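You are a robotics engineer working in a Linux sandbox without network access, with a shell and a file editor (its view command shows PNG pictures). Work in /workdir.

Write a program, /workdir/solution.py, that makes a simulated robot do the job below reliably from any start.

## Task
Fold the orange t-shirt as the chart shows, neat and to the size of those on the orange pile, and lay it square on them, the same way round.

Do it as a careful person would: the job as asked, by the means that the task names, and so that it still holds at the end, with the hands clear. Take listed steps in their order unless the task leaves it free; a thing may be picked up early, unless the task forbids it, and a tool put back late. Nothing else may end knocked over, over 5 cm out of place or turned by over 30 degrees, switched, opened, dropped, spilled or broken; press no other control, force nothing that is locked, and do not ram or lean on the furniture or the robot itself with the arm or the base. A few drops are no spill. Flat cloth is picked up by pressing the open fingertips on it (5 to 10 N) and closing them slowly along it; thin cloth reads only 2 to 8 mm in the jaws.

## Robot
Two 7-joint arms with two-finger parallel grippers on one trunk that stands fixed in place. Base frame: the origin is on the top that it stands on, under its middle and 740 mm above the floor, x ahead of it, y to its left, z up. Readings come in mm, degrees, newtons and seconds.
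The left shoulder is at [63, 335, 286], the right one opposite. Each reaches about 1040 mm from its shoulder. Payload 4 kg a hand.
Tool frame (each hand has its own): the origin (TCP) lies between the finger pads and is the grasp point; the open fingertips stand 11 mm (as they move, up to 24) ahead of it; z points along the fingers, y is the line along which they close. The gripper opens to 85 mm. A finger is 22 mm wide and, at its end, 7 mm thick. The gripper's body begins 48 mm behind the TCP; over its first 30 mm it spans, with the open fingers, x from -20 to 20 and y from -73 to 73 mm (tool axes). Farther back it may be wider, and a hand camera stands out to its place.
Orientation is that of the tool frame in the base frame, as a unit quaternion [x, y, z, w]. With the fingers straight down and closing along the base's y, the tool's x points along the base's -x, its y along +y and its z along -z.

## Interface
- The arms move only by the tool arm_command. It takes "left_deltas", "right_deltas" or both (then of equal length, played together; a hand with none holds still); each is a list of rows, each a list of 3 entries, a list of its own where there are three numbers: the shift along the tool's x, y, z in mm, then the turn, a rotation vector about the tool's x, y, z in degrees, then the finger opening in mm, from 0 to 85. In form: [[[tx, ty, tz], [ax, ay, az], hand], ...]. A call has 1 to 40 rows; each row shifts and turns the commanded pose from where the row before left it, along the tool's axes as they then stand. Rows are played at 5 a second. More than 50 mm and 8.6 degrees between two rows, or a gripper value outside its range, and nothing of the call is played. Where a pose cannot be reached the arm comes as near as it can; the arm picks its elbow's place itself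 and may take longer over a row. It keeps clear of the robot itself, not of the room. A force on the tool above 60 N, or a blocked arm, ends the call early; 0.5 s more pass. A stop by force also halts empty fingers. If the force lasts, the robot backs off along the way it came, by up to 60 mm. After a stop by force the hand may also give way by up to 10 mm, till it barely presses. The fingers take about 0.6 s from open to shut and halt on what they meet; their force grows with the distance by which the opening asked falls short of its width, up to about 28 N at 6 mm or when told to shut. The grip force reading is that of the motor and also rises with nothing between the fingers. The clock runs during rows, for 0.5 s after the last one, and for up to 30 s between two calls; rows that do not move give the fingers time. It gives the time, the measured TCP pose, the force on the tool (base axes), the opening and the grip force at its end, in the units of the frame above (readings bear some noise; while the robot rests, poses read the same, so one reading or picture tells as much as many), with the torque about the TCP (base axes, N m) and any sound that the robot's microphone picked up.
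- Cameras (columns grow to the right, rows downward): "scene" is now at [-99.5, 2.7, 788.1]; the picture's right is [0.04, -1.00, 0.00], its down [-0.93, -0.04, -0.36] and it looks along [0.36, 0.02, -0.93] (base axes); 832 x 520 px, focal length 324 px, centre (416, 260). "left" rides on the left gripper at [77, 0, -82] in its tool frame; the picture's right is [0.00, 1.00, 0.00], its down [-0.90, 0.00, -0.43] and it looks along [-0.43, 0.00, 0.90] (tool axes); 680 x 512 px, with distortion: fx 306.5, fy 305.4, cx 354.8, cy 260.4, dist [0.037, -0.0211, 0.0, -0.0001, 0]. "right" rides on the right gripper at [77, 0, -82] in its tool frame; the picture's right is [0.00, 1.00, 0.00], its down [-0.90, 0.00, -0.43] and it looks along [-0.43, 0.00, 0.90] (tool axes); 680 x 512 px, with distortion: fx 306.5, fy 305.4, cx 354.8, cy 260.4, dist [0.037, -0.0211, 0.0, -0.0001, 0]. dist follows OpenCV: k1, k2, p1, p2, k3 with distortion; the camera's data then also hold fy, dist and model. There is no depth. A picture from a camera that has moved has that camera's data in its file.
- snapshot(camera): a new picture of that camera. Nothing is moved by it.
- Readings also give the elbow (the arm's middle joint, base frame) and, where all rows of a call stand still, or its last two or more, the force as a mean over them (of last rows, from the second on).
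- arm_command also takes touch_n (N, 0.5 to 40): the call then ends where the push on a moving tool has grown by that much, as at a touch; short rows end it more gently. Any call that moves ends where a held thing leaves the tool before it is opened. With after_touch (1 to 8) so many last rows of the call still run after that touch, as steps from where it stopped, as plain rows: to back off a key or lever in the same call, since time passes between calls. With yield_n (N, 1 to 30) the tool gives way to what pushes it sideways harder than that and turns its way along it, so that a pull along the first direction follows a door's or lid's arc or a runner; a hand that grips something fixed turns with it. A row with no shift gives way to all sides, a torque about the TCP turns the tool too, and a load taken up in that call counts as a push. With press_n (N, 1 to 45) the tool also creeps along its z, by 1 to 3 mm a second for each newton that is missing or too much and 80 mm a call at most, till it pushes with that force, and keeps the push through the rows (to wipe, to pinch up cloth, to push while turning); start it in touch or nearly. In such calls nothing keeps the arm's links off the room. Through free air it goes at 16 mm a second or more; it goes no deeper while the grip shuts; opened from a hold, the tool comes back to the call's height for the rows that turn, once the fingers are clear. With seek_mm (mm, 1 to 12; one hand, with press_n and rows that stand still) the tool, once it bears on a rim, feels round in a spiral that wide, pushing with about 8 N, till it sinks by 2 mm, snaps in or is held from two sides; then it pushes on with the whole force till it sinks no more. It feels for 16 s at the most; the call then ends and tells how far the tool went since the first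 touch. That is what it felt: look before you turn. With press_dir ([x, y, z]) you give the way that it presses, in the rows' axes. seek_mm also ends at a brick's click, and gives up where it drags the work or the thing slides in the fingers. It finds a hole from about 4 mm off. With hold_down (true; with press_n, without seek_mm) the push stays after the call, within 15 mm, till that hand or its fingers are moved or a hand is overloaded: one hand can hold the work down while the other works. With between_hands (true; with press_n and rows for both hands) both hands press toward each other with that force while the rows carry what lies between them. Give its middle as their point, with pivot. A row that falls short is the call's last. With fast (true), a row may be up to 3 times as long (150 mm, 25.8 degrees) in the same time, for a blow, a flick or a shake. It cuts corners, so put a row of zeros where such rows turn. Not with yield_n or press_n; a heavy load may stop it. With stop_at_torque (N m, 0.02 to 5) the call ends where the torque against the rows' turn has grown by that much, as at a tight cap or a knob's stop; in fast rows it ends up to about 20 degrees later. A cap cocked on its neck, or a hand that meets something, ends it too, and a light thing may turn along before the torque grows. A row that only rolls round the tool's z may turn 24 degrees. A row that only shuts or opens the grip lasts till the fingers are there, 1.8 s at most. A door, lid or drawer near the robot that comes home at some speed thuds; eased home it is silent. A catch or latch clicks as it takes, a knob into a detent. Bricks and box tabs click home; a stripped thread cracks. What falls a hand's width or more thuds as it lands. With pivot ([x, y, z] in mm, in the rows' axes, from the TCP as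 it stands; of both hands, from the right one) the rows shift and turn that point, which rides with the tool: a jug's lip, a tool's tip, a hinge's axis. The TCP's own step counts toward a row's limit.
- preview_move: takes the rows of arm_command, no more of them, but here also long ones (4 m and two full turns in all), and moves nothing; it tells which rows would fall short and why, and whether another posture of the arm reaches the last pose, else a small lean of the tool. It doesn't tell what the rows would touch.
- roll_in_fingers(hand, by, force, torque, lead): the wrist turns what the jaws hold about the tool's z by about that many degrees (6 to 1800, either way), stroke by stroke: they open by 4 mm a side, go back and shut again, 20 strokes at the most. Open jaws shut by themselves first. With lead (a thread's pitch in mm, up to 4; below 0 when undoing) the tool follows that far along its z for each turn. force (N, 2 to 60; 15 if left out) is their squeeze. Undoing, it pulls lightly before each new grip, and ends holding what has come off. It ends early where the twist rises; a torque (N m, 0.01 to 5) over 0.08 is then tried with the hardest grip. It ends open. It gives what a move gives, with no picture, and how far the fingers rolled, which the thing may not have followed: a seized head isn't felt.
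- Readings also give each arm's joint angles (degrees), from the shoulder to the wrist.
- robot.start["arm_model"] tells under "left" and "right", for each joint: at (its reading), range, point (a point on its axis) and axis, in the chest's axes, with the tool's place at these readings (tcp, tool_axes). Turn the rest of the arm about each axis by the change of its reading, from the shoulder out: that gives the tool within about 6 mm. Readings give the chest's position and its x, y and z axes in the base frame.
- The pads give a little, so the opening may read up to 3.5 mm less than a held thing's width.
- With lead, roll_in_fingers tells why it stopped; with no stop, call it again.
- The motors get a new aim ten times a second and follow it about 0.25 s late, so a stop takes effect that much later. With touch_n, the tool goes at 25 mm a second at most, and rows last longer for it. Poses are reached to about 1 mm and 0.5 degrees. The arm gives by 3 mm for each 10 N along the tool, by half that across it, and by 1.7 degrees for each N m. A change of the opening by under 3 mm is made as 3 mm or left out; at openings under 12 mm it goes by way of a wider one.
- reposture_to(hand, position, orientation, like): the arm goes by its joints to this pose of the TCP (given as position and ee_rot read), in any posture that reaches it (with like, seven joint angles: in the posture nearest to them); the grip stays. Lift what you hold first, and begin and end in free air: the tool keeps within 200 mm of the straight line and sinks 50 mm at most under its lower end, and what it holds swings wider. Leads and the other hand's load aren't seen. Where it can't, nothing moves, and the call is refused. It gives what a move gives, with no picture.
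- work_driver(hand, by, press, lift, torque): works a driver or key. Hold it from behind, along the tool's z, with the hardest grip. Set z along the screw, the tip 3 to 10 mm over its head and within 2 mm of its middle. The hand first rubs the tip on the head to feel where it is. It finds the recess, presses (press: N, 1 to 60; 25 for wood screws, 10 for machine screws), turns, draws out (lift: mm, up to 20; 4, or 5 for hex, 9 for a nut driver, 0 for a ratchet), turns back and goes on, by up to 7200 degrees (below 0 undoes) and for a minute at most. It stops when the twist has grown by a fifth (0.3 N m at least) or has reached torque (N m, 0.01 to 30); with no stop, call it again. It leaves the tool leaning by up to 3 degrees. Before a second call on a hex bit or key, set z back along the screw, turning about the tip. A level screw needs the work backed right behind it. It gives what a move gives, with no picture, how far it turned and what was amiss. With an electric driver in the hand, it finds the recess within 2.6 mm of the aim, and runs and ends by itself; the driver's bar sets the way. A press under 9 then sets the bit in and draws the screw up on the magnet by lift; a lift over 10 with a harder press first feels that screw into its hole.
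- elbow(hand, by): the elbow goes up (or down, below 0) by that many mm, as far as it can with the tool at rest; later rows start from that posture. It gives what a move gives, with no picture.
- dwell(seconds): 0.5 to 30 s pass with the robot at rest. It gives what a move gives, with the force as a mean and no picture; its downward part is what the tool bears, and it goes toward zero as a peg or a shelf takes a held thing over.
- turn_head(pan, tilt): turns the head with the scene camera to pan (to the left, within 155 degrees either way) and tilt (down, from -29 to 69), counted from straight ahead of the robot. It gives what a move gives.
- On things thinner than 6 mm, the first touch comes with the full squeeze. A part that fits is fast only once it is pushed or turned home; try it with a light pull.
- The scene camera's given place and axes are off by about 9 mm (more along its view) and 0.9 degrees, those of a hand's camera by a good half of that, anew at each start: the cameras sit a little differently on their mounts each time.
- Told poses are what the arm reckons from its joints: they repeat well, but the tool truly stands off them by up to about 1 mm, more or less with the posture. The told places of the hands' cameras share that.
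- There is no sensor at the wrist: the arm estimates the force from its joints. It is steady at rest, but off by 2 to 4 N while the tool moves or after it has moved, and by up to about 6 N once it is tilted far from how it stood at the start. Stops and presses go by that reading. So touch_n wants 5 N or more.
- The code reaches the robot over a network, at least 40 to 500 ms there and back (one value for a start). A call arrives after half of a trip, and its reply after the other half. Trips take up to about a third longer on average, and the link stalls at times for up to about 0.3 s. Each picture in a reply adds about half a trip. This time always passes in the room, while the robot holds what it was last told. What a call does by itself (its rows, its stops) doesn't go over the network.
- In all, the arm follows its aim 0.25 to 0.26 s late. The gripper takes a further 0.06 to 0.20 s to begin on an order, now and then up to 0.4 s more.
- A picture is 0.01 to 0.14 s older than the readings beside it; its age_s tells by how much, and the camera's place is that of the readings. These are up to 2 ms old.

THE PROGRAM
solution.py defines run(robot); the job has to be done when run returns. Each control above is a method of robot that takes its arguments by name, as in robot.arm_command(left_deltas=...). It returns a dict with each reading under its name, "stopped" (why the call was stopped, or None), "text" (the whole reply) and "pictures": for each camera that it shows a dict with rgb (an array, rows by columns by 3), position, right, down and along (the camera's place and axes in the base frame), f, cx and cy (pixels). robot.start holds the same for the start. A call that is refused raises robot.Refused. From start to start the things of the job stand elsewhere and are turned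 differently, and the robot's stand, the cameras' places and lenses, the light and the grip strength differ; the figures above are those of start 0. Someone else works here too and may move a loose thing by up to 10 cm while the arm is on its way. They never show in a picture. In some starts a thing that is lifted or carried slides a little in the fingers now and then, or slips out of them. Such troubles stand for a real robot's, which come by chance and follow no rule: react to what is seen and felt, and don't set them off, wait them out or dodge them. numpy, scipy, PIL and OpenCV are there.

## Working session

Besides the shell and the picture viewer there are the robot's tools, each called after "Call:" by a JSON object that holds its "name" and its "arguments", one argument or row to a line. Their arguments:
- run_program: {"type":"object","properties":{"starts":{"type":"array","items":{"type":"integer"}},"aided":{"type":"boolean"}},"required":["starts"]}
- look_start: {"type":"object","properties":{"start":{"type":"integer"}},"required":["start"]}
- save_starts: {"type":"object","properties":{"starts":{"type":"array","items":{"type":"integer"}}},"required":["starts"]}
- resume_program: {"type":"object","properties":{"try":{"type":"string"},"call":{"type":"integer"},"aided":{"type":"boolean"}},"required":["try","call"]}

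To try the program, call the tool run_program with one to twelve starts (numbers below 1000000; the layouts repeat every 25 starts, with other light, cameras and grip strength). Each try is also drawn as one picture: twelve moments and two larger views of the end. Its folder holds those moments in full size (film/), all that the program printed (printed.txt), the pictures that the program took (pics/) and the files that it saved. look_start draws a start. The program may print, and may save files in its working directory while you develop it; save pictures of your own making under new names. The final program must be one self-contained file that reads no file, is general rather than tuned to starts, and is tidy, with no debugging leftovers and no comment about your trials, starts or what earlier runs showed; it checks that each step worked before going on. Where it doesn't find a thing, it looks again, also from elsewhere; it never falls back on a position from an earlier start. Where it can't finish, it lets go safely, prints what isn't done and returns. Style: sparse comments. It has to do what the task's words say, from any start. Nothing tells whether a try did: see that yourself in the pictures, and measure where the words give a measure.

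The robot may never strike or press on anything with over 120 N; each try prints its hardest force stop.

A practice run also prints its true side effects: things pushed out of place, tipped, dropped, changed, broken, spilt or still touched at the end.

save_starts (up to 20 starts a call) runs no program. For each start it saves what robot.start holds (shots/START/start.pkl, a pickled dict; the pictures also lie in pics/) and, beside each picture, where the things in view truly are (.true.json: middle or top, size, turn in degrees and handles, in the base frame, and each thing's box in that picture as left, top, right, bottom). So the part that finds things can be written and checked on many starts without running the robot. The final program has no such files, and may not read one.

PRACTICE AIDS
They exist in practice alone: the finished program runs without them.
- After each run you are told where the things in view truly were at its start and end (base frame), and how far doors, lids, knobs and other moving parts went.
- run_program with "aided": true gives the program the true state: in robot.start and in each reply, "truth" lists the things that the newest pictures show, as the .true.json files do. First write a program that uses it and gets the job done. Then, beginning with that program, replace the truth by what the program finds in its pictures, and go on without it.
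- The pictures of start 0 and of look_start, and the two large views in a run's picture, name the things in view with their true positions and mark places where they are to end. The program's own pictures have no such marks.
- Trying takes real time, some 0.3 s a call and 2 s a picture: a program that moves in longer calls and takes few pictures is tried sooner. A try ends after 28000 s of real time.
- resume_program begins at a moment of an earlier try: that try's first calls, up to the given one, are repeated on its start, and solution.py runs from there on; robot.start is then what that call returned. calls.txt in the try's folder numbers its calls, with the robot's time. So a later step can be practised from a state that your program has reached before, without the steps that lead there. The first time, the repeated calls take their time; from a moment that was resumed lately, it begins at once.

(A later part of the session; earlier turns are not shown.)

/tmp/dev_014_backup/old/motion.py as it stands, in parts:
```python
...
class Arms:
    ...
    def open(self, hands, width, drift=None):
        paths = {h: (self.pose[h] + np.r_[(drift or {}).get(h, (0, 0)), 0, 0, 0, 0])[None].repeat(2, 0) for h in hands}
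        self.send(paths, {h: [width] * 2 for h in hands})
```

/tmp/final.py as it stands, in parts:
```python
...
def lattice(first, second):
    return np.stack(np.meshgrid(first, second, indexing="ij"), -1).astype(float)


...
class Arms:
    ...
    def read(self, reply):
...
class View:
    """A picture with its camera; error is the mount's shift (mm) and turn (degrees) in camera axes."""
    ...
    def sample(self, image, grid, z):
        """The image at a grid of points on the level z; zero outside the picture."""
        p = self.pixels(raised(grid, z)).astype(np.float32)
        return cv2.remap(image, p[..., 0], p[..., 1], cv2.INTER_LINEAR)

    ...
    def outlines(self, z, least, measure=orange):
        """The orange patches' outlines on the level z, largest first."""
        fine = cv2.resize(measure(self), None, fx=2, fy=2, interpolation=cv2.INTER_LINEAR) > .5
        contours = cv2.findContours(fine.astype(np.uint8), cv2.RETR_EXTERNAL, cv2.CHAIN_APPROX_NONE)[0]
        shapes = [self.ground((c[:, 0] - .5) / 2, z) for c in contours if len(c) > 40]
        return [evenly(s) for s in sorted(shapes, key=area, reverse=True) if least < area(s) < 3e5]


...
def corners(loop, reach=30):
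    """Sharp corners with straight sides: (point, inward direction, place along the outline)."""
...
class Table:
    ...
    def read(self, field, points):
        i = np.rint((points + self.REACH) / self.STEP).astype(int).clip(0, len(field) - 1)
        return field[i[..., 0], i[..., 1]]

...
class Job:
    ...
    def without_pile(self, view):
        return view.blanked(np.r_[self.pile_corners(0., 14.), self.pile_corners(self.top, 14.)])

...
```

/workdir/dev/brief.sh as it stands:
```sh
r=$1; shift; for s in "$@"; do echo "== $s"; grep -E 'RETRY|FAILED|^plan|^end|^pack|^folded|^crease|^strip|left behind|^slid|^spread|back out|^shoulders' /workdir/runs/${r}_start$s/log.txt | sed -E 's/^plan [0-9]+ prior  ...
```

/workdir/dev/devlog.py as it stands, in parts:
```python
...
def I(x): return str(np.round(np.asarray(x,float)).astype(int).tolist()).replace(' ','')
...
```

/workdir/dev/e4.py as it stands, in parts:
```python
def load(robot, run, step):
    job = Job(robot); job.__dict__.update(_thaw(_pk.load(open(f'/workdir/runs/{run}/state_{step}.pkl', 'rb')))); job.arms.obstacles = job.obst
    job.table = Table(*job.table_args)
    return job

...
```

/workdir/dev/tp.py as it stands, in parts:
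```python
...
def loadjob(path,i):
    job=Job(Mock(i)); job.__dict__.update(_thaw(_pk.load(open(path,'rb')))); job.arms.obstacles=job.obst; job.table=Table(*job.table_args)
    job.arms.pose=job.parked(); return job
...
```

Call:
{"name": "run_program", "arguments": {
  "starts": [155,180,131,148,128,141,125,144,145,126,133,142],
  "aided": false
}}

```text
start 155: the program ran to its end; ended at 203 s after 57 calls; force stops 0; side effects: race tee is still touched; picture: runs/027_start155/film.png
truly, at the start (base frame, mm): orange t-shirt middle [245.0, 168.0, 23.0], its own corners (two of the hem, then the upper outer ends) [[174.0, -39.0, 2.0], [39.0, 260.0, 2.0], [308.0, 254.0, 1.0], [354.0, 183.0, 1.0]], the middle of its top edge [286.0, 221.0, 35.0], 38% lying open; folding chart middle [532.0, 75.0, 133.0], turned -70.0 degrees; folded orange t-shirt middle [152.0, 526.0, 31.0], turned -77.0 degrees; folded orange t-shirt middle [151.0, 535.0, 10.0], turned -80.0 degrees
truly, at the end (base frame, mm): orange t-shirt middle [211.0, -5.0, 10.0], its own corners (two of the hem, then the upper outer ends) [[14.0, 176.0, 2.0], [349.0, 236.0, 4.0], [409.0, -92.0, 1.0], [40.0, -118.0, 1.0]], the middle of its top edge [228.0, -135.0, 2.0], 72% lying open; folded orange t-shirt middle [152.0, 526.0, 31.0], turned -77.0 degrees; spray starch can middle [680.0, -400.0, 102.0], turned -114.0 degrees; folded orange t-shirt middle [151.0, 535.0, 10.0], turned -80.0 degrees
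Not done: the hem's corners are not to be seen

start 180: the program ran to its end; ended at 202 s after 55 calls; force stops 0; side effects: none; picture: runs/027_start180/film.png
truly, at the start (base frame, mm): orange t-shirt middle [245.0, 168.0, 23.0], its own corners (two of the hem, then the upper outer ends) [[174.0, -39.0, 2.0], [39.0, 260.0, 2.0], [308.0, 254.0, 1.0], [354.0, 183.0, 1.0]], the middle of its top edge [286.0, 221.0, 35.0], 38% lying open; folding chart middle [532.0, 75.0, 133.0], turned -70.0 degrees; folded orange t-shirt middle [152.0, 526.0, 31.0], turned -77.0 degrees; folded orange t-shirt middle [151.0, 535.0, 10.0], turned -80.0 degrees
truly, at the end (base frame, mm): orange t-shirt middle [215.0, -7.0, 8.0], its own corners (two of the hem, then the upper outer ends) [[9.0, 182.0, 2.0], [336.0, 249.0, 5.0], [418.0, -115.0, 1.0], [57.0, -105.0, 1.0]], the middle of its top edge [236.0, -117.0, 2.0], 76% lying open; folded orange t-shirt middle [152.0, 526.0, 31.0], turned -77.0 degrees; spray starch can middle [680.0, -400.0, 102.0], turned -114.0 degrees; folded orange t-shirt middle [151.0, 535.0, 10.0], turned -80.0 degrees
Not done: the hem's corners are not to be seen

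start 131: the program ran to its end; ended at 493 s after 182 calls; force stops 0; side effects: none; picture: runs/027_start131/film.png
truly, at the start (base frame, mm): orange t-shirt middle [180.0, -122.0, 23.0], its own corners (two of the hem, then the upper outer ends) [[208.0, 95.0, 2.0], [401.0, -171.0, 2.0], [135.0, -219.0, 1.0], [77.0, -159.0, 1.0]], the middle of its top edge [150.0, -182.0, 35.0], 38% lying open; folded orange t-shirt middle [439.0, -375.0, 31.0], turned 134.0 degrees; folded orange t-shirt middle [442.0, -374.0, 10.0], turned 131.0 degrees
truly, at the end (base frame, mm): orange t-shirt middle [448.0, -365.0, 53.0], its own corners (two of the hem, then the upper outer ends) [[390.0, -469.0, 55.0], [332.0, -409.0, 57.0], [398.0, -379.0, 47.0], [437.0, -359.0, 54.0]], the middle of its top edge [355.0, -433.0, 49.0], 27% lying open; folded orange t-shirt middle [439.0, -375.0, 31.0], turned 134.0 degrees; folded orange t-shirt middle [442.0, -374.0, 10.0], turned 131.0 degrees

start 148: the program ran to its end; ended at 504 s after 180 calls; force stops 0; side effects: none; picture: runs/027_start148/film.png
truly, at the start (base frame, mm): orange t-shirt middle [146.0, -101.0, 23.0], its own corners (two of the hem, then the upper outer ends) [[204.0, 109.0, 2.0], [357.0, -181.0, 2.0], [88.0, -191.0, 1.0], [38.0, -123.0, 1.0]], the middle of its top edge [107.0, -156.0, 35.0], 38% lying open; folded orange t-shirt middle [484.0, -312.0, 31.0], turned 141.0 degrees; folded orange t-shirt middle [489.0, -317.0, 10.0], turned 138.0 degrees
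truly, at the end (base frame, mm): orange t-shirt middle [491.0, -309.0, 54.0], its own corners (two of the hem, then the upper outer ends) [[428.0, -401.0, 52.0], [404.0, -375.0, 58.0], [487.0, -358.0, 55.0], [478.0, -336.0, 57.0]], the middle of its top edge [407.0, -386.0, 53.0], 25% lying open; folded orange t-shirt middle [484.0, -312.0, 31.0], turned 141.0 degrees; folded orange t-shirt middle [489.0, -317.0, 10.0], turned 138.0 degrees

start 128: the program ran to its end; ended at 461 s after 178 calls; force stops 0; side effects: none; picture: runs/027_start128/film.png
truly, at the start (base frame, mm): orange t-shirt middle [182.0, -159.0, 23.0], its own corners (two of the hem, then the upper outer ends) [[156.0, 58.0, 2.0], [407.0, -152.0, 2.0], [162.0, -264.0, 1.0], [90.0, -221.0, 1.0]], the middle of its top edge [167.0, -225.0, 35.0], 38% lying open; folded orange t-shirt middle [473.0, -360.0, 31.0], turned 125.0 degrees; folded orange t-shirt middle [472.0, -357.0, 10.0], turned 122.0 degrees
truly, at the end (base frame, mm): orange t-shirt middle [480.0, -350.0, 54.0], its own corners (two of the hem, then the upper outer ends) [[398.0, -439.0, 57.0], [390.0, -394.0, 50.0], [422.0, -360.0, 50.0], [463.0, -355.0, 54.0]], the middle of its top edge [387.0, -415.0, 54.0], 26% lying open; folded orange t-shirt middle [473.0, -360.0, 31.0], turned 125.0 degrees; folded orange t-shirt middle [472.0, -357.0, 10.0], turned 122.0 degrees

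start 141: the program ran to its end; ended at 437 s after 165 calls; force stops 0; side effects: none; picture: runs/027_start141/film.png
truly, at the start (base frame, mm): orange t-shirt middle [154.0, -105.0, 23.0], its own corners (two of the hem, then the upper outer ends) [[233.0, 99.0, 2.0], [356.0, -205.0, 2.0], [87.0, -188.0, 1.0], [44.0, -116.0, 1.0]], the middle of its top edge [110.0, -156.0, 35.0], 38% lying open; folded orange t-shirt middle [498.0, -345.0, 31.0], turned 137.0 degrees; folded orange t-shirt middle [503.0, -346.0, 10.0], turned 135.0 degrees
truly, at the end (base frame, mm): orange t-shirt middle [511.0, -341.0, 53.0], its own corners (two of the hem, then the upper outer ends) [[449.0, -450.0, 60.0], [406.0, -391.0, 60.0], [434.0, -335.0, 51.0], [518.0, -388.0, 49.0]], the middle of its top edge [428.0, -411.0, 48.0], 27% lying open; folded orange t-shirt middle [500.0, -352.0, 31.0], turned 135.0 degrees; folded orange t-shirt middle [504.0, -347.0, 10.0], turned 134.0 degrees

start 125: the program ran to its end; ended at 469 s after 185 calls; force stops 0; side effects: none; picture: runs/027_start125/film.png
truly, at the start (base frame, mm): orange t-shirt middle [66.0, -145.0, 23.0], its own corners (two of the hem, then the upper outer ends) [[191.0, 34.0, 2.0], [239.0, -290.0, 2.0], [-18.0, -210.0, 1.0], [-43.0, -130.0, 1.0]], the middle of its top edge [12.0, -184.0, 34.0], 38% lying open; folded orange t-shirt middle [114.0, -535.0, 31.0], turned 108.0 degrees; folded orange t-shirt middle [116.0, -544.0, 10.0], turned 105.0 degrees
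truly, at the end (base frame, mm): orange t-shirt middle [124.0, -528.0, 53.0], its own corners (two of the hem, then the upper outer ends) [[26.0, -616.0, 53.0], [4.0, -531.0, 55.0], [123.0, -586.0, 51.0], [84.0, -552.0, 51.0]], the middle of its top edge [13.0, -566.0, 51.0], 28% lying open; folded orange t-shirt middle [114.0, -535.0, 31.0], turned 108.0 degrees; folded orange t-shirt middle [116.0, -544.0, 10.0], turned 105.0 degrees

start 144: the program ran to its end; ended at 572 s after 221 calls; force stops 0; side effects: none; picture: runs/027_start144/film.png
truly, at the start (base frame, mm): orange t-shirt middle [70.0, -161.0, 23.0], its own corners (two of the hem, then the upper outer ends) [[234.0, -16.0, 2.0], [203.0, -343.0, 2.0], [-28.0, -204.0, 1.0], [-33.0, -120.0, 1.0]], the middle of its top edge [7.0, -186.0, 35.0], 38% lying open; folded orange t-shirt middle [149.0, -562.0, 31.0], turned 81.0 degrees; folded orange t-shirt middle [151.0, -558.0, 10.0], turned 78.0 degrees
truly, at the end (base frame, mm): orange t-shirt middle [154.0, -558.0, 54.0], its own corners (two of the hem, then the upper outer ends) [[35.0, -579.0, 52.0], [47.0, -501.0, 60.0], [126.0, -613.0, 51.0], [122.0, -612.0, 52.0]], the middle of its top edge [61.0, -536.0, 65.0], 28% lying open; folded orange t-shirt middle [149.0, -562.0, 31.0], turned 81.0 degrees; folded orange t-shirt middle [151.0, -558.0, 10.0], turned 78.0 degrees

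start 145: the program ran to its end; ended at 509 s after 184 calls; force stops 0; side effects: none; picture: runs/027_start145/film.png
truly, at the start (base frame, mm): orange t-shirt middle [61.0, -161.0, 23.0], its own corners (two of the hem, then the upper outer ends) [[209.0, 0.0, 2.0], [213.0, -328.0, 2.0], [-31.0, -215.0, 1.0], [-45.0, -132.0, 1.0]], the middle of its top edge [2.0, -193.0, 35.0], 38% lying open; folded orange t-shirt middle [124.0, -547.0, 31.0], turned 94.0 degrees; folded orange t-shirt middle [124.0, -553.0, 10.0], turned 91.0 degrees
truly, at the end (base frame, mm): orange t-shirt middle [141.0, -550.0, 53.0], its own corners (two of the hem, then the upper outer ends) [[18.0, -592.0, 55.0], [23.0, -508.0, 52.0], [129.0, -598.0, 56.0], [103.0, -564.0, 50.0]], the middle of its top edge [26.0, -546.0, 49.0], 26% lying open; folded orange t-shirt middle [124.0, -547.0, 31.0], turned 94.0 degrees; folded orange t-shirt middle [124.0, -553.0, 10.0], turned 91.0 degrees

start 126: the program ran to its end; ended at 492 s after 169 calls; force stops 0; side effects: none; picture: runs/027_start126/film.png
truly, at the start (base frame, mm): orange t-shirt middle [284.0, -190.0, 23.0], its own corners (two of the hem, then the upper outer ends) [[253.0, 26.0, 2.0], [509.0, -178.0, 2.0], [267.0, -296.0, 1.0], [194.0, -254.0, 1.0]], the middle of its top edge [271.0, -256.0, 34.0], 38% lying open; folded orange t-shirt middle [573.0, -408.0, 31.0], turned 156.0 degrees; folding chart middle [47.0, -558.0, 133.0], turned 138.0 degrees; folded orange t-shirt middle [579.0, -411.0, 10.0], turned 153.0 degrees
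truly, at the end (base frame, mm): orange t-shirt middle [570.0, -406.0, 53.0], its own corners (two of the hem, then the upper outer ends) [[566.0, -516.0, 53.0], [492.0, -499.0, 59.0], [573.0, -449.0, 53.0], [521.0, -398.0, 51.0]], the middle of its top edge [520.0, -498.0, 47.0], 26% lying open; folded orange t-shirt middle [573.0, -408.0, 31.0], turned 156.0 degrees; folded orange t-shirt middle [579.0, -411.0, 10.0], turned 153.0 degrees; folding chart middle [47.0, -558.0, 133.0], turned 138.0 degrees

start 133: the program ran to its end; ended at 412 s after 167 calls; force stops 0; side effects: none; picture: runs/027_start133/film.png
truly, at the start (base frame, mm): orange t-shirt middle [333.0, -274.0, 23.0], its own corners (two of the hem, then the upper outer ends) [[307.0, -57.0, 2.0], [559.0, -266.0, 2.0], [314.0, -379.0, 1.0], [242.0, -335.0, 1.0]], the middle of its top edge [319.0, -340.0, 35.0], 38% lying open; folding chart middle [161.0, -632.0, 133.0], turned 144.0 degrees; folded orange t-shirt middle [589.0, -475.0, 31.0], turned 134.0 degrees; folded orange t-shirt middle [592.0, -475.0, 10.0], turned 131.0 degrees
truly, at the end (base frame, mm): orange t-shirt middle [599.0, -469.0, 53.0], its own corners (two of the hem, then the upper outer ends) [[534.0, -572.0, 57.0], [485.0, -518.0, 53.0], [575.0, -470.0, 50.0], [574.0, -436.0, 49.0]], the middle of its top edge [513.0, -543.0, 48.0], 28% lying open; folding chart middle [161.0, -632.0, 133.0], turned 144.0 degrees; folded orange t-shirt middle [589.0, -475.0, 31.0], turned 134.0 degrees; folded orange t-shirt middle [592.0, -475.0, 10.0], turned 131.0 degrees

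start 142: the program ran to its end; ended at 454 s after 158 calls; force stops 0; side effects: none; picture: runs/027_start142/film.png
truly, at the start (base frame, mm): orange t-shirt middle [309.0, -244.0, 23.0], its own corners (two of the hem, then the upper outer ends) [[245.0, -35.0, 2.0], [530.0, -197.0, 2.0], [309.0, -351.0, 1.0], [230.0, -321.0, 1.0]], the middle of its top edge [307.0, -311.0, 35.0], 38% lying open; folded orange t-shirt middle [623.0, -531.0, 31.0], turned 141.0 degrees; folded orange t-shirt middle [628.0, -536.0, 10.0], turned 138.0 degrees; folding chart middle [197.0, -613.0, 133.0], turned 133.0 degrees
truly, at the end (base frame, mm): orange t-shirt middle [632.0, -527.0, 53.0], its own corners (two of the hem, then the upper outer ends) [[596.0, -623.0, 60.0], [529.0, -589.0, 52.0], [630.0, -573.0, 51.0], [602.0, -504.0, 50.0]], the middle of its top edge [555.0, -616.0, 52.0], 27% lying open; folding chart middle [197.0, -613.0, 133.0], turned 133.0 degrees; folded orange t-shirt middle [623.0, -531.0, 31.0], turned 141.0 degrees; folded orange t-shirt middle [628.0, -536.0, 10.0], turned 138.0 degrees
```

```bash
cd /workdir && bash dev/brief.sh 027 131 148 128 141 125 144 145 126 133 142 155 180; python3 dev/grid.py 027 131,148,128,141,125,144,145,126,133,142 end 0.9 5 "(0,340,0,340)"; cp pics/t.png pics/t1.png; python3 dev/grid.py 027 155,180 start,stop 0.9 2
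```

```text
== 131
 [212, 164, 28] -1 [69,248,312] [36,199,304] stay;spread [482,337] 136 [223,16];crease [99,106,101,100];slid [[-5,12],[475,-2]];crease [121,117,114,110]; [155, 64] [96,192,-47] 120.0 ;slid [[-3,2],[477,-1]];strip [-100, -101, -98, -97, 102, 100, 98, 97] neck [486,4];shoulders 120.0 [7,-14] 1;folded [244,6] -45 [250,203]; [81, 3] [263,-76,5] 1 ;pack [264,-74] 3 [251,202] [105,114] [[63,-84],[70,84]] 52;left behind [0. 0.] [7.7, 7.7];end ([-5,1], 1.8, [241,207], [5,-11]); moved 0 0 0 0 0 0 0 0
== 148
 [215, 101, 41] -1 [92,229,308] [60,178,300] stay;spread [490,357] 140 [226,25];crease [112,112,108,106];slid [[-3,9],[477,-2]];crease [119,119,116,112]; [167, 38] [107,183,-49] 75.0 ;slid [[-3,-2],[477,-1]];strip [-90, -93, -95, -100, 90, 94, 96, 96] neck [484,0];shoulders 75.0 [-1,-9] 0;folded [283,-31] -48 [249,196]; [49, 4] [263,-54,32] 1 ;pack [262,-55] 29 [252,196] [109,110] [[67,-84],[68,84]] 50;left behind [0. 0.] [7.2, 7.2];end ([1,4], -1.7, [242,201], [7,-3]); moved 0 0 0 0 0 0 0 1
== 128
 [214, 128, 27] -1 [69,248,312] [46,189,304] stay;spread [480,329] 125 [222,34];crease [104,105,100,102];slid [[-5,10],[475,-4]];crease [97,108,112,111]; [129, 27] [144,141,-55] 75.0 ;slid [[-4,-4],[476,-2]];strip [-94, -95, -95, -102, 88, 96, 97, 97] neck [479,-4];shoulders 75.0 [-3,-15] -1;folded [288,-93] -56 [252,197]; [66, 5] [288,-97,44] 1 ;pack [287,-98] 41 [255,197] [111,110] [[69,-84],[68,84]] 50;left behind [0. 0.] [7.1, 6.1];end ([-4,0], 1.6, [238,204], [2,-6]); moved 0 0 0 0 0 0 0 0
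== 141
 [4, 4, 54] 1 [473,-187,136] [413,-257,136] ;spread [482,367] 143 [236,-3];crease [101,105,102,93];slid [[2,-2],[482,0]];crease [78,93,99,100]; [84, 12] [341,-245,114] 75.0 ;slid [[-27,-13],[452,4]];RETRY fold_hem the shirt did not come along; [81] [364,-264,117] 75.0 stay;strip [-94, -100, -99, -95, 101, 99, 98, 95] neck [484,-5];shoulders 75.0 [-9,-6] 2;folded [248,-16] 116 [251,206]; [63, 3] [287,-76,106] 1 ;pack [285,-75] 106 [249,207] [110,102] [[68,-84],[60,84]] 50;left behind [0. 0.] [7.2, 6.8];end ([-6,6], -2.0, [230,208], [-3,-3]); moved 0 0 0 0 0 0 0 0
== 125
 [104, 66, 100] -1 [252,166,260] [198,183,256] ;spread [484,430] 158 [222,11];crease [90,100,102,100];slid [[0,3],[480,7]];crease [110,112,111,107]; [99, 28] [254,208,-95] 120.0 ;slid [[1,-2],[481,-5]];strip [-102, -102, -101, -101, 101, 103, 103, 100] neck [485,5];shoulders 120.0 [8,-3] -2;folded [229,-32] -96 [252,205]; [618, 67] [206,-135,4] 1 ;pack [206,-133] 1 [255,208] [106,114] [[64,-84],[72,84]] 50;left behind [0. 0.] [9.2, 7.6];   back out left;end ([-2,-1], 2.8, [236,218], [0,-16]); moved 0 0 0 0 0 0 0 0
== 144
 [105, 66, 100] -1 [252,166,260] [198,183,256] ;spread [479,398] 154 [226,10];crease [92,104,105,103];slid [[-2,8],[478,10]];crease [106,111,110,109]; [144, 19] [241,229,-95] 120.0 ;slid [[2,-2],[482,-3]];strip [-102, -102, -99, -100, 99, 103, 101, 97] neck [482,-1];shoulders 120.0 [-2,-9] -3;folded [216,-6] -97 [246,208]; [473, 79] [213,132,3] 1 ;pack [213,120] -1 [246,214] [107,107] [[65,-84],[65,84]] 50;left behind [0. 0.] [4.0, 7.6];RETRY stack a layer of the shirt stayed on the table;pack [203,126] -7 [236,217] [115,111] [[58,-84],[58,84]] 64;left behind [0. 0.] [6.4, 8.0];   back out left;end ([8,-3], 4.5, [231,218], [-2,-18]); moved 0 0 0 2 5 0 1 0 0
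== 145
 [242, 66, 100] -1 [252,166,260] [198,183,256] ;spread [484,429] 160 [222,5];crease [99,105,106,104];slid [[-3,4],[477,6]];crease [109,110,108,107]; [134, 19] [256,210,-95] 75.0 ;slid [[0,-1],[480,-2]];strip [-104, -101, -99, -99, 100, 102, 101, 97] neck [485,0];shoulders 75.0 [-1,-4] 0;folded [228,-70] -93 [246,200]; [463, 98] [205,-114,27] 1 ;pack [208,-114] 25 [250,201] [105,110] [[63,-84],[68,84]] 50;left behind [0. 0.] [8.0, 7.6];   back out left;end ([-5,6], -3.1, [234,209], [-10,-7]); moved 0 0 0 0 0 0 0 0
== 126
 [2, 3, 3] 1 [464,-214,140] [474,-301,144] ;spread [485,453] 168 [225,4];crease [104,113,111,98];slid [[0,-6],[480,2]];crease [76,93,102,106]; [71, 1] [448,-176,133] 75.0 ;slid [[0,13],[480,-4]];strip [-98, -102, -102, -97, 98, 103, 101, 100] neck [485,9];shoulders 75.0 [2,-5] 0;folded [258,28] 131 [253,206]; [284, 5] [256,-133,81] 1 ;pack [260,-132] 81 [252,206] [110,109] [[68,-84],[67,84]] 50;left behind [0. 0.] [6.6, 7.4];end ([6,0], 3.4, [237,213], [14,-11]); moved 0 0 0 0 0 0 0 0
== 133
 [2, 2, 2] 1 [453,-237,136] [443,-357,136] ;spread [481,438] 166 [228,-1];crease [106,114,113,98];slid [[2,-5],[482,2]];crease [91,101,106,107]; [86, 1] [372,-273,117] 75.0 ;slid [[-3,-2],[477,1]];strip [-98, -104, -104, -101, 93, 104, 105, 103] neck [487,-1];shoulders 75.0 [4,2] 4;folded [248,-23] 119 [255,206]; [478, 3] [307,-83,99] 1 ;pack [305,-81] 99 [252,207] [111,107] [[69,-84],[65,84]] 50;left behind [0. 0.] [6.8, 7.2];end ([-1,4], 0.2, [238,214], [0,0]); moved 0 0 0 0 0 0 0 0
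== 142
 [2, 2, 2] 1 [453,-237,136] [443,-357,136] ;spread [483,444] 172 [222,-1];crease [95,103,103,95];slid [[1,-1],[481,1]];crease [88,99,106,109]; [132, 11] [545,-236,166] 120.0 ;slid [[1,16],[480,-1]];strip [-100, -102, -102, -101, 101, 103, 101, 104] neck [487,4];shoulders 120.0 [15,-4] 0;folded [306,-180] 164 [255,206]; [942, 52] [304,-182,84] 1 ;pack [304,-182] 87 [259,203] [115,109] [[73,-84],[67,84]] 50;left behind [0. 0.] [7.6, 7.2];end ([2,5], 2.4, [241,207], [9,0]); moved 0 0 0 0 0 0 0 0
== 155
 [131, 134, 79] 1 [195,199,276] [222,190,272] stay;RETRY spread the hems corners are not to be seen;RETRY spread the hems corners are not to be seen;RETRY spread the hems corners are not to be seen;FAILED the hems corners are not to be seen; moved 0
== 180
 [196, 45, 130] -1 [195,209,276] [182,210,272] ;RETRY spread the hems corners are not to be seen;RETRY spread the hems corners are not to be seen;RETRY spread the hems corners are not to be seen;FAILED the hems corners are not to be seen; moved 0
```

View /workdir/pics/t1.png

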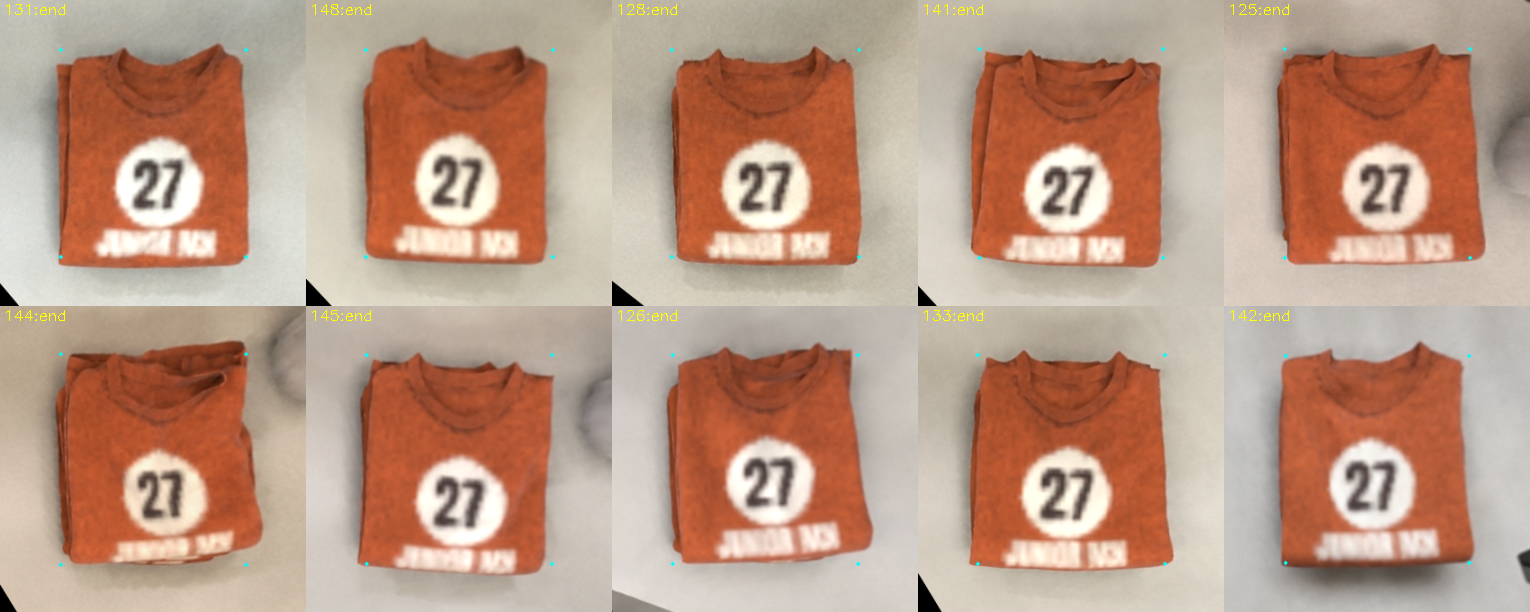

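View /workdir/runs/027_start180/film.png

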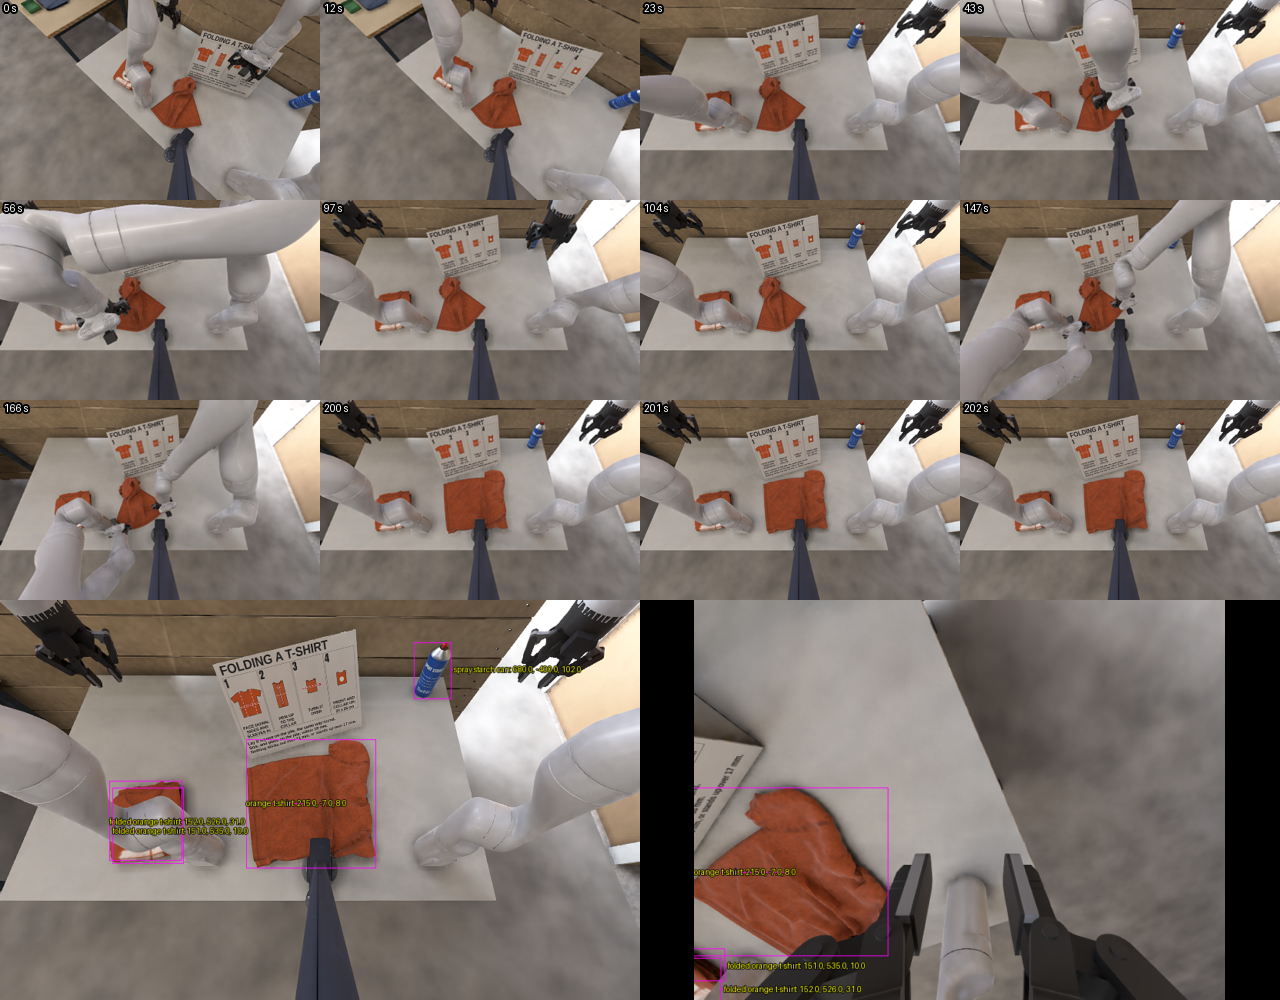

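```bash
cd /workdir && ls runs/027_start180/pics | tail -8; ls runs/027_start155/pics | tail -4; cat dev/tp.py; grep -v '^t=' runs/027_start180/log.txt | cut -c1-220 | tail -30
```

```text
053_scene.json
053_scene.png
070_scene.json
070_scene.png
071_scene.json
071_scene.png
072_scene.json
072_scene.png
072_scene.json
072_scene.png
073_scene.json
073_scene.png
import sys,os,time,json
sys.path.insert(0,'/workdir/dev'); from mock import Mock
os.makedirs('/tmp/tp',exist_ok=True); os.chdir('/tmp/tp')
exec(open('/workdir/solution.py').read())
def loadjob(path,i):
    job=Job(Mock(i)); job.__dict__.update(_thaw(_pk.load(open(path,'rb')))); job.arms.obstacles=job.obst; job.table=Table(*job.table_args)
    job.arms.pose=job.parked(); return job
def draw(job,shapes,name='/workdir/pics/t.png',x=(900,-400),y=(700,-800)):
    T=job.table; g=lattice(np.arange(x[0],x[1],-2.),np.arange(y[0],y[1],-2.)); im=np.zeros(g.shape[:2]+(3,),np.uint8)
    im[T.read(T.inside,g)>0]=220; im[T.read(T.free,g)<0]//=2; im[T.read(T.trunk,g)<0]=40
    px=lambda p:np.int32(np.c_[(y[0]-p[:,1])/2,(x[0]-p[:,0])/2])
    P=job.pile.frame
    cv2.polylines(im,[px(P.world([(115,0),(115,105),(-115,105),(-115,-105),(115,-105),(115,0),(0,0)]))],False,(0,160,0),2)
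    for k,s in enumerate(shapes): cv2.polylines(im,[px(s)],True,[(255,0,0),(0,0,255),(0,140,255),(255,0,255),(0,0,0),(200,200,0)][k%6],2)
    cv2.imwrite(name,im)
   misfit 0.44
survey hand left [-0.3, -0.8, -12.2, -0.0, 0.0, -0.1] [1.9, -4.6, 7.2, 0.3, 0.6, -0.1] scene [1.2, -4.8, 5.1, 0.7, 0.2, 0.2] top 36.5 pile [152,524] 11.2 [230,206] [-40,5] edge -83 -0.2 clutter [[493,220],[573,-347],[525
   spread [71799,6353,18867] [205,169,276] BEST
   spread [71799,6353,18867] [205,169,276] BEST
   spread [48862,6195,6987] [195,209,276] BEST
   spread [48862,6195,6987] [195,209,276] BEST
   spread [48862,6195,6987] [195,209,276] BEST
   spread [61240,6200,13964] [235,159,264] BEST
   spread [61240,6200,13964] [235,159,264] BEST
   spread [61240,6200,13964] [235,159,264] BEST
   spread [48862,6195,6987] [195,209,276] BEST
   spread [61240,6200,13964] [235,159,264] BEST
plan 10 prior 2130 rough 2175 ['196', '45', '130'] 7 s -1 [195,209,276] [182,210,272]  BEST
STEP spread() at 64.3
   spread [48835,6179,6976] [195,209,276] BEST
take  {'right': '[169,-14,4,384,0,0]', 'left': '[61,240,11,204,36,16]'}
   detour 4
   plan strain 22 row 32/32 L roll at [61,240,61,203,35,18,169,-14,54,384,0,0]
   elbow left [229,54] 3.0 [-66,-10,-138,140,21,59,-105]
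   elbow left [110,50] 1.8 [-38,-36,-163,140,11,42,-158]
   elbow right [107,36] 2.0 [62,27,-12,125,12,29,122]
   moved 0
   plan strain 25 row 2/2 L roll at [61,240,12,202,35,19,169,-14,5,384,0,0]
   plan strain 13 row 1/8 L roll at [63,241,22,204,30,22,170,-13,16,384,0,0]
   elbow left [63,64] 1.1 [-48,-13,-140,127,2,78,-118]
   elbow left [101,46] 2.3 [38,18,-31,52,27,108,-1]
RETRY spread the hem's corners are not to be seen
RETRY spread the hem's corners are not to be seen
RETRY spread the hem's corners are not to be seen
FAILED the hem's corners are not to be seen
```

```bash
cd /workdir && cat > /tmp/h5.py <<'EOF'
exec(open('/workdir/dev/tp.py').read())
from PIL import Image
def pic(run,n):
    d=json.load(open(f'/workdir/runs/{run}/pics/{n}.json')); d['rgb']=np.array(Image.open(f'/workdir/runs/{run}/pics/{n}.png').convert('RGB')); return d
ims=[]
for run,n in (('027_start180','070_scene'),('027_start155','072_scene')):
    job=loadjob(f'/workdir/runs/{run}/state_spread().pkl',5)
    p=pic(run,n); 
    v=job.without_pile(View(p,job.errors['scene']))
    for loop in v.outlines(3.,40000.):
        print([(I(c[0]),c[2]) for c in corners(loop)])
    g=lattice(np.arange(520,-120,-1.),np.arange(350,-300,-1.))
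    im=np.ascontiguousarray(v.sample(v.rgb,g,3.)[...,::-1])
    for q in loop: cv2.circle(im,(int(350-q[1]),int(520-q[0])),1,(255,255,0),-1)
    ims.append(im)
cv2.imwrite('/workdir/pics/t.png',np.hstack(ims))
EOF
python3 /tmp/h5.py; head -c 600 runs/027_start180/pics/070_scene.json; grep '^t=' runs/027_start180/log.txt | tail -14 | cut -c1-200
```

```text
[('[338,244]', np.float64(376.0))]
[('[349,235]', np.float64(336.0))]
{"position": [-99.4, 0.1, 788.1], "right": [0.001, -1.0, 0.0], "down": [-0.932, -0.0009, -0.3624], "along": [0.3624, 0.0004, -0.932], "f": 336.7, "cx": 416.0, "cy": 260.0, "age_s": 0.019}t=64.3 r=111  | l [380,479,330,205,0,0] e0/0 F[0,1,0] w85.3 | r [165,54,320,199,0,0] e1/0 F[0,0,1] w85.3
t=97.3 r=689  | l [380,479,330,205,0,0] e0/0 F[0,1,0] w85.3 | r [280,-232,381,175,0,0] e1/0 F[0,0,0] w85.3
t=99.6 r=693  | l [380,478,330,205,0,0] e0/0 F[0,1,0] w85.3 | r [380,-479,329,155,0,0] e1/0 F[0,0,-1] w85.3
t=137.5 r=774  | l [266,392,291,202,8,12] e1/0 F[0,2,0] w40.3 | r [304,-311,289,238,0,0] e1/1 F[0,-1,1] w40.3
t=141.0 r=780  | l [173,284,161,199,16,31] e1/0 F[0,1,4] w40.3 | r [227,-141,197,321,0,0] e1/0 F[1,0,0] w40.3
t=146.9 r=789  | l [61,240,61,203,35,19] e1/0 F[-1,0,4] w40.3 | r [168,-15,54,384,0,0] e1/0 F[0,0,0] w40.3
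t=152.9 r=805  | l [61,241,12,203,35,19] e1/0 F[0,1,4] w40.3 | r [168,-15,5,384,0,0] e1/0 F[0,-1,-1] w40.3
t=166.0 r=1067  | r [170,-13,3,384,0,0] e3/0 F[0,1,8] w2.9 | l [63,241,10,203,36,19] e2/0 F[-2,0,9] w2.3
t=170.9 r=1187  | l [62,240,200,208,11,35] e1/0 F[-1,1,2] w2.3 | r [169,-15,197,384,0,0] e3/0 F[0,1,0] w2.9
t=179.2 r=1350  | l [379,15,488,123,16,4] e3/0 F[-1,2,3] w2.3 | r [162,-117,489,304,3,8] e1/1 F[2,0,0] w2.9
t=186.6 r=1444  | l [363,200,13,96,6,1] e2/0 F[-4,1,2] w2.3 | r [31,171,13,277,1,7] e3/0 F[5,0,1] w2.3
t=188.7 r=1464  | r [31,171,13,277,2,7] e1/0 F[1,1,-1] w36.5 | l [363,201,13,96,6,1] e1/0 F[0,1,1] w36.5
t=191.7 r=1471  | l [370,326,256,143,6,0] e1/1 F[0,1,2] w36.5 | r [190,-122,258,222,0,4] e2/1 F[0,0,0] w36.5
t=195.1 r=1477  | l [380,478,330,203,0,0] e1/1 F[2,1,1] w36.5 | r [379,-477,335,155,0,-1] e5/1 F[0,-1,-1] w36.5
```

View /workdir/pics/t.png

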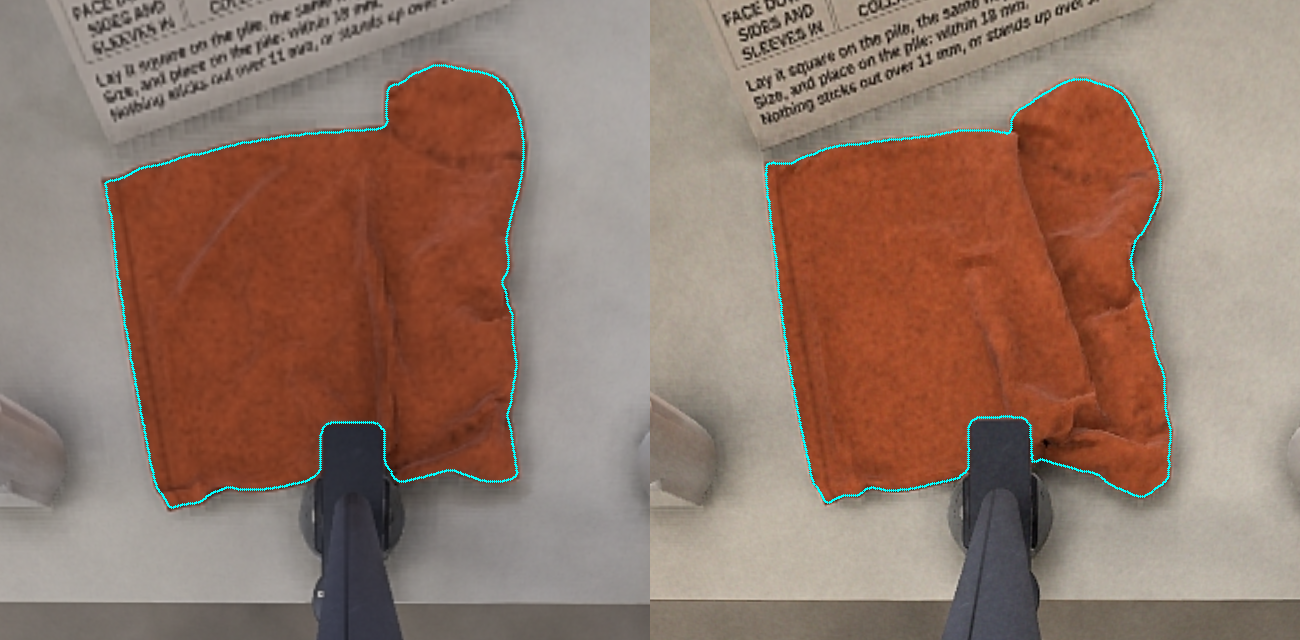

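```bash
cd /workdir && python3 dev/grid.py 027 144 pack0,pack1,up1l,up1r,pack2,end 0.75 6 "(0,340,0,340)"; cp pics/t.png pics/t1.png; python3 -c "
import cv2,numpy as np
a=[cv2.imread(f'/workdir/runs/027_start144/o_raw{n}.png') for n in ('1l','1r','2l','2r')]
b=cv2.imread('/workdir/pics/t1.png')
m=np.vstack([np.hstack(a[:2]),np.hstack(a[2:])]); m=cv2.resize(m,(b.shape[1],int(m.shape[0]*b.shape[1]/m.shape[1])))
cv2.imwrite('/workdir/pics/t1.png',np.vstack([b,m]))"; grep -n -A60 'STEP stack' runs/027_start144/log.txt | cut -c1-200 | grep -v elbow | head -60
```

```text
141:STEP stack() at 396.7
142-t=401.3 r=2329  | l [286,337,268,194,-5,3] e2/1 F[3,-1,-1] w20.0 | r [295,-205,265,263,0,0] e3/0 F[1,-1,-1] w19.6
143-t=405.5 r=2334  | l [379,479,330,205,0,0] e1/0 F[1,-3,-2] w20.0 | r [378,-479,330,155,0,0] e2/0 F[0,0,-1] w19.6
144-t=413.5 r=2342  | l [379,479,329,205,0,0] e1/0 F[0,-1,-2] w20.0 | r [106,-575,319,21,0,0] e2/1 F[1,0,-2] w84.8
145-t=419.3 r=2350  | l [379,478,329,205,0,0] e1/0 F[-1,-2,-1] w20.0 | r [186,-547,319,201,0,0] e1/1 F[1,-2,-3] w84.8
147-pile [149,-562] 169.7 [234,206]
148-t=423.5 r=2356  | l [379,478,329,205,0,0] e1/0 F[0,-2,-2] w20.0 | r [380,-479,330,155,0,0] e1/0 F[1,-1,-2] w84.8
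149-t=428.4 r=2363  | l [380,478,330,205,0,0] e1/0 F[0,-2,-2] w20.0 | r [299,-130,380,207,0,0] e1/0 F[1,-1,-1] w84.8
150-t=430.5 r=2366  | l [380,479,330,205,0,0] e1/0 F[0,-3,-2] w20.0 | r [225,175,320,252,0,0] e1/0 F[0,0,0] w84.8
152-pack [213,120] -1 [246,214] [107,107] [[65,-84],[65,84]] 50
153-t=434.9 r=2372  | l [380,479,330,205,0,0] e0/0 F[1,-3,-2] w20.0 | r [307,-173,382,200,0,0] e1/0 F[0,-1,-2] w84.8
154-t=437.7 r=2377  | l [380,479,330,205,0,0] e1/0 F[1,-3,-1] w20.0 | r [380,-477,330,155,0,0] e2/0 F[1,-1,-2] w84.8
155-take  {'right': '[300,38,12,89,-16,4]', 'left': '[304,191,13,89,-16,-12]'}
156-t=447.0 r=2390  | l [340,327,266,143,-8,-6] e1/0 F[3,-1,-2] w50.0 | r [337,-205,265,120,-9,2] e1/0 F[1,-1,-1] w50.0
157-t=449.3 r=2392  | l [304,191,63,88,-17,-11] e1/1 F[2,-1,1] w50.0 | r [303,38,61,88,-16,4] e3/0 F[0,-1,-3] w50.0
159-   moved 0
160-t=452.0 r=2402  | l [303,191,14,89,-16,-12] e1/0 F[2,-1,0] w50.0 | r [299,37,12,88,-16,4] e1/0 F[-1,-1,-2] w50.0
161-t=455.2 r=2452  | r [274,41,7,89,-16,4] e3/1 F[-2,0,9] w4.0 | l [280,190,10,89,-16,-12] e2/1 F[5,-2,9] w8.0
162-t=458.5 r=2524  | l [236,194,97,88,-13,-11] e4/0 F[2,-1,-2] w7.6 | r [232,38,96,88,-13,4] e5/0 F[0,0,-3] w4.0
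163-left behind [0. 0.] [4.0, 7.6]
164-RETRY stack a layer of the shirt stayed on the table
165-t=460.8 r=2571  | l [279,189,24,88,-16,-11] e1/0 F[1,0,0] w7.6 | r [274,40,20,89,-16,5] e1/0 F[0,-1,-1] w4.0
166-t=461.9 r=2588  | l [294,190,17,88,-16,-11] e1/0 F[2,0,1] w35.6 | r [289,40,16,89,-16,5] e1/0 F[0,-1,-2] w34.8
167-t=463.4 r=2607  | l [336,189,18,88,-16,-11] e1/0 F[-2,0,2] w35.6 | r [331,39,15,89,-16,4] e0/0 F[-1,-1,-2] w34.8
168-t=466.6 r=2621  | l [355,325,263,144,-8,-6] e2/0 F[0,-1,-1] w35.6 | r [354,-206,266,120,-8,3] e1/0 F[1,0,-1] w34.8
169-t=469.1 r=2624  | l [380,479,331,205,0,0] e1/0 F[0,-2,-3] w35.6 | r [380,-479,330,155,0,0] e0/0 F[-1,1,0] w34.8
170-t=473.5 r=2629  | l [380,478,331,205,0,0] e1/0 F[0,-2,-3] w35.6 | r [107,-578,320,21,0,0] e0/0 F[1,-2,-2] w85.2
171-t=479.1 r=2637  | l [381,479,330,205,0,0] e1/0 F[0,-2,0] w35.6 | r [186,-546,319,200,0,0] e1/0 F[0,-1,-3] w85.2
172-pile [149,-562] 169.5 [234,207]
173-t=482.1 r=2642  | l [379,479,330,205,0,0] e1/0 F[0,-2,-1] w35.6 | r [379,-480,331,155,0,0] e2/0 F[0,0,-2] w85.2
174-t=485.9 r=2648  | l [379,479,330,205,0,0] e0/0 F[0,-2,-1] w35.6 | r [280,-144,383,232,0,0] e1/0 F[0,-1,-1] w85.2
175-t=488.3 r=2651  | l [380,479,330,205,0,0] e0/0 F[2,-1,0] w35.6 | r [187,159,318,302,0,0] e3/0 F[2,-1,-1] w85.2
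177-pack [203,126] -7 [236,217] [115,111] [[58,-84],[58,84]] 64
178-t=493.9 r=2658  | l [380,479,330,205,0,0] e0/0 F[2,-2,0] w35.6 | r [289,-175,382,225,0,0] e2/0 F[-1,-2,-1] w85.2
179-t=496.4 r=2661  | l [380,479,330,205,0,0] e0/0 F[2,-2,0] w35.6 | r [379,-480,329,155,0,0] e2/1 F[1,0,-2] w85.2
180-take  {'right': '[283,35,14,83,-15,6]', 'left': '[302,187,15,83,-17,-10]'}
181-t=507.0 r=2675  | l [337,317,255,137,-9,-5] e1/1 F[0,-1,0] w64.4 | r [327,-193,256,115,-8,4] e2/0 F[0,-1,-2] w64.4
182-t=509.3 r=2678  | l [301,186,65,82,-18,-10] e2/1 F[2,0,1] w64.4 | r [283,35,63,83,-15,6] e1/0 F[-1,-1,-2] w64.4
184-   moved 0
185-t=512.0 r=2685  | l [302,186,16,83,-17,-10] e1/0 F[0,-2,1] w64.4 | r [283,35,14,82,-15,6] e0/0 F[0,-1,-2] w64.4
186-t=515.5 r=2742  | r [252,42,8,82,-15,7] e3/1 F[2,0,6] w7.2 | l [267,189,10,83,-18,-10] e3/0 F[1,-2,9] w8.8
187-t=518.9 r=2813  | l [229,196,96,83,-14,-9] e4/0 F[-1,-2,0] w8.0 | r [207,43,95,83,-14,6] e5/1 F[0,0,-2] w6.4
188-left behind [0. 0.] [6.4, 8.0]
189-t=524.5 r=2895  | l [224,96,280,82,-7,-7] e1/0 F[0,-1,-2] w8.0 | r [203,-61,280,82,-8,4] e1/0 F[2,0,-2] w6.4
190-t=527.8 r=2939  | l [287,-226,281,81,-1,-9] e3/0 F[0,-3,-3] w8.0 | r [260,-383,279,81,-1,2] e1/0 F[1,1,-2] w6.4
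193-t=534.2 r=3005  | l [323,-517,279,79,11,-39] e2/0 F[3,-2,0] w7.6 | r [294,-674,278,79,3,1] e2/0 F[0,2,0] w6.4
195-t=541.0 r=3067  | l [275,-507,195,80,11,-31] e222/29 F[1,-4,-3] w7.6 | r [233,-661,185,80,9,-1] e206/8 F[0,2,0] w6.4
196-   !! [75,62,-6,31,10,55,21] [-25,18,57,114,-28,57,-5] [275,-507,195,80,11,-31,233,-661,185,80,9,-1] ['left hand out of reach, approached as far as the arm can: row 6 (row 6: the arm would meet th
198-t=543.5 r=3091  | l [267,-505,189,80,10,-31] e212/29 F[-1,-5,-3] w7.6 | r [221,-659,176,79,7,-1] e192/8 F[0,1,-1] w6.4
199-   !! [76,62,-6,31,9,55,20] [-25,18,57,115,-27,56,-5] [267,-505,189,80,10,-31,221,-659,176,79,7,-1] ['left hand out of reach, approached as far as the arm can: row 1 (row 1: the arm would meet the
201-t=547.9 r=3136  | l [104,-476,64,80,-20,-23] e5/1 F[5,-2,5] w8.0 | r [72,-632,60,80,16,-3] e1/0 F[2,1,0] w6.8
```

View /workdir/pics/t1.png

```text
read_image /workdir/pics/t1.png failed: ret.returncode=1, ret.stderr=b'convert: the picture is 9180x7167 pixels; each side may be at most 4096\n'
```

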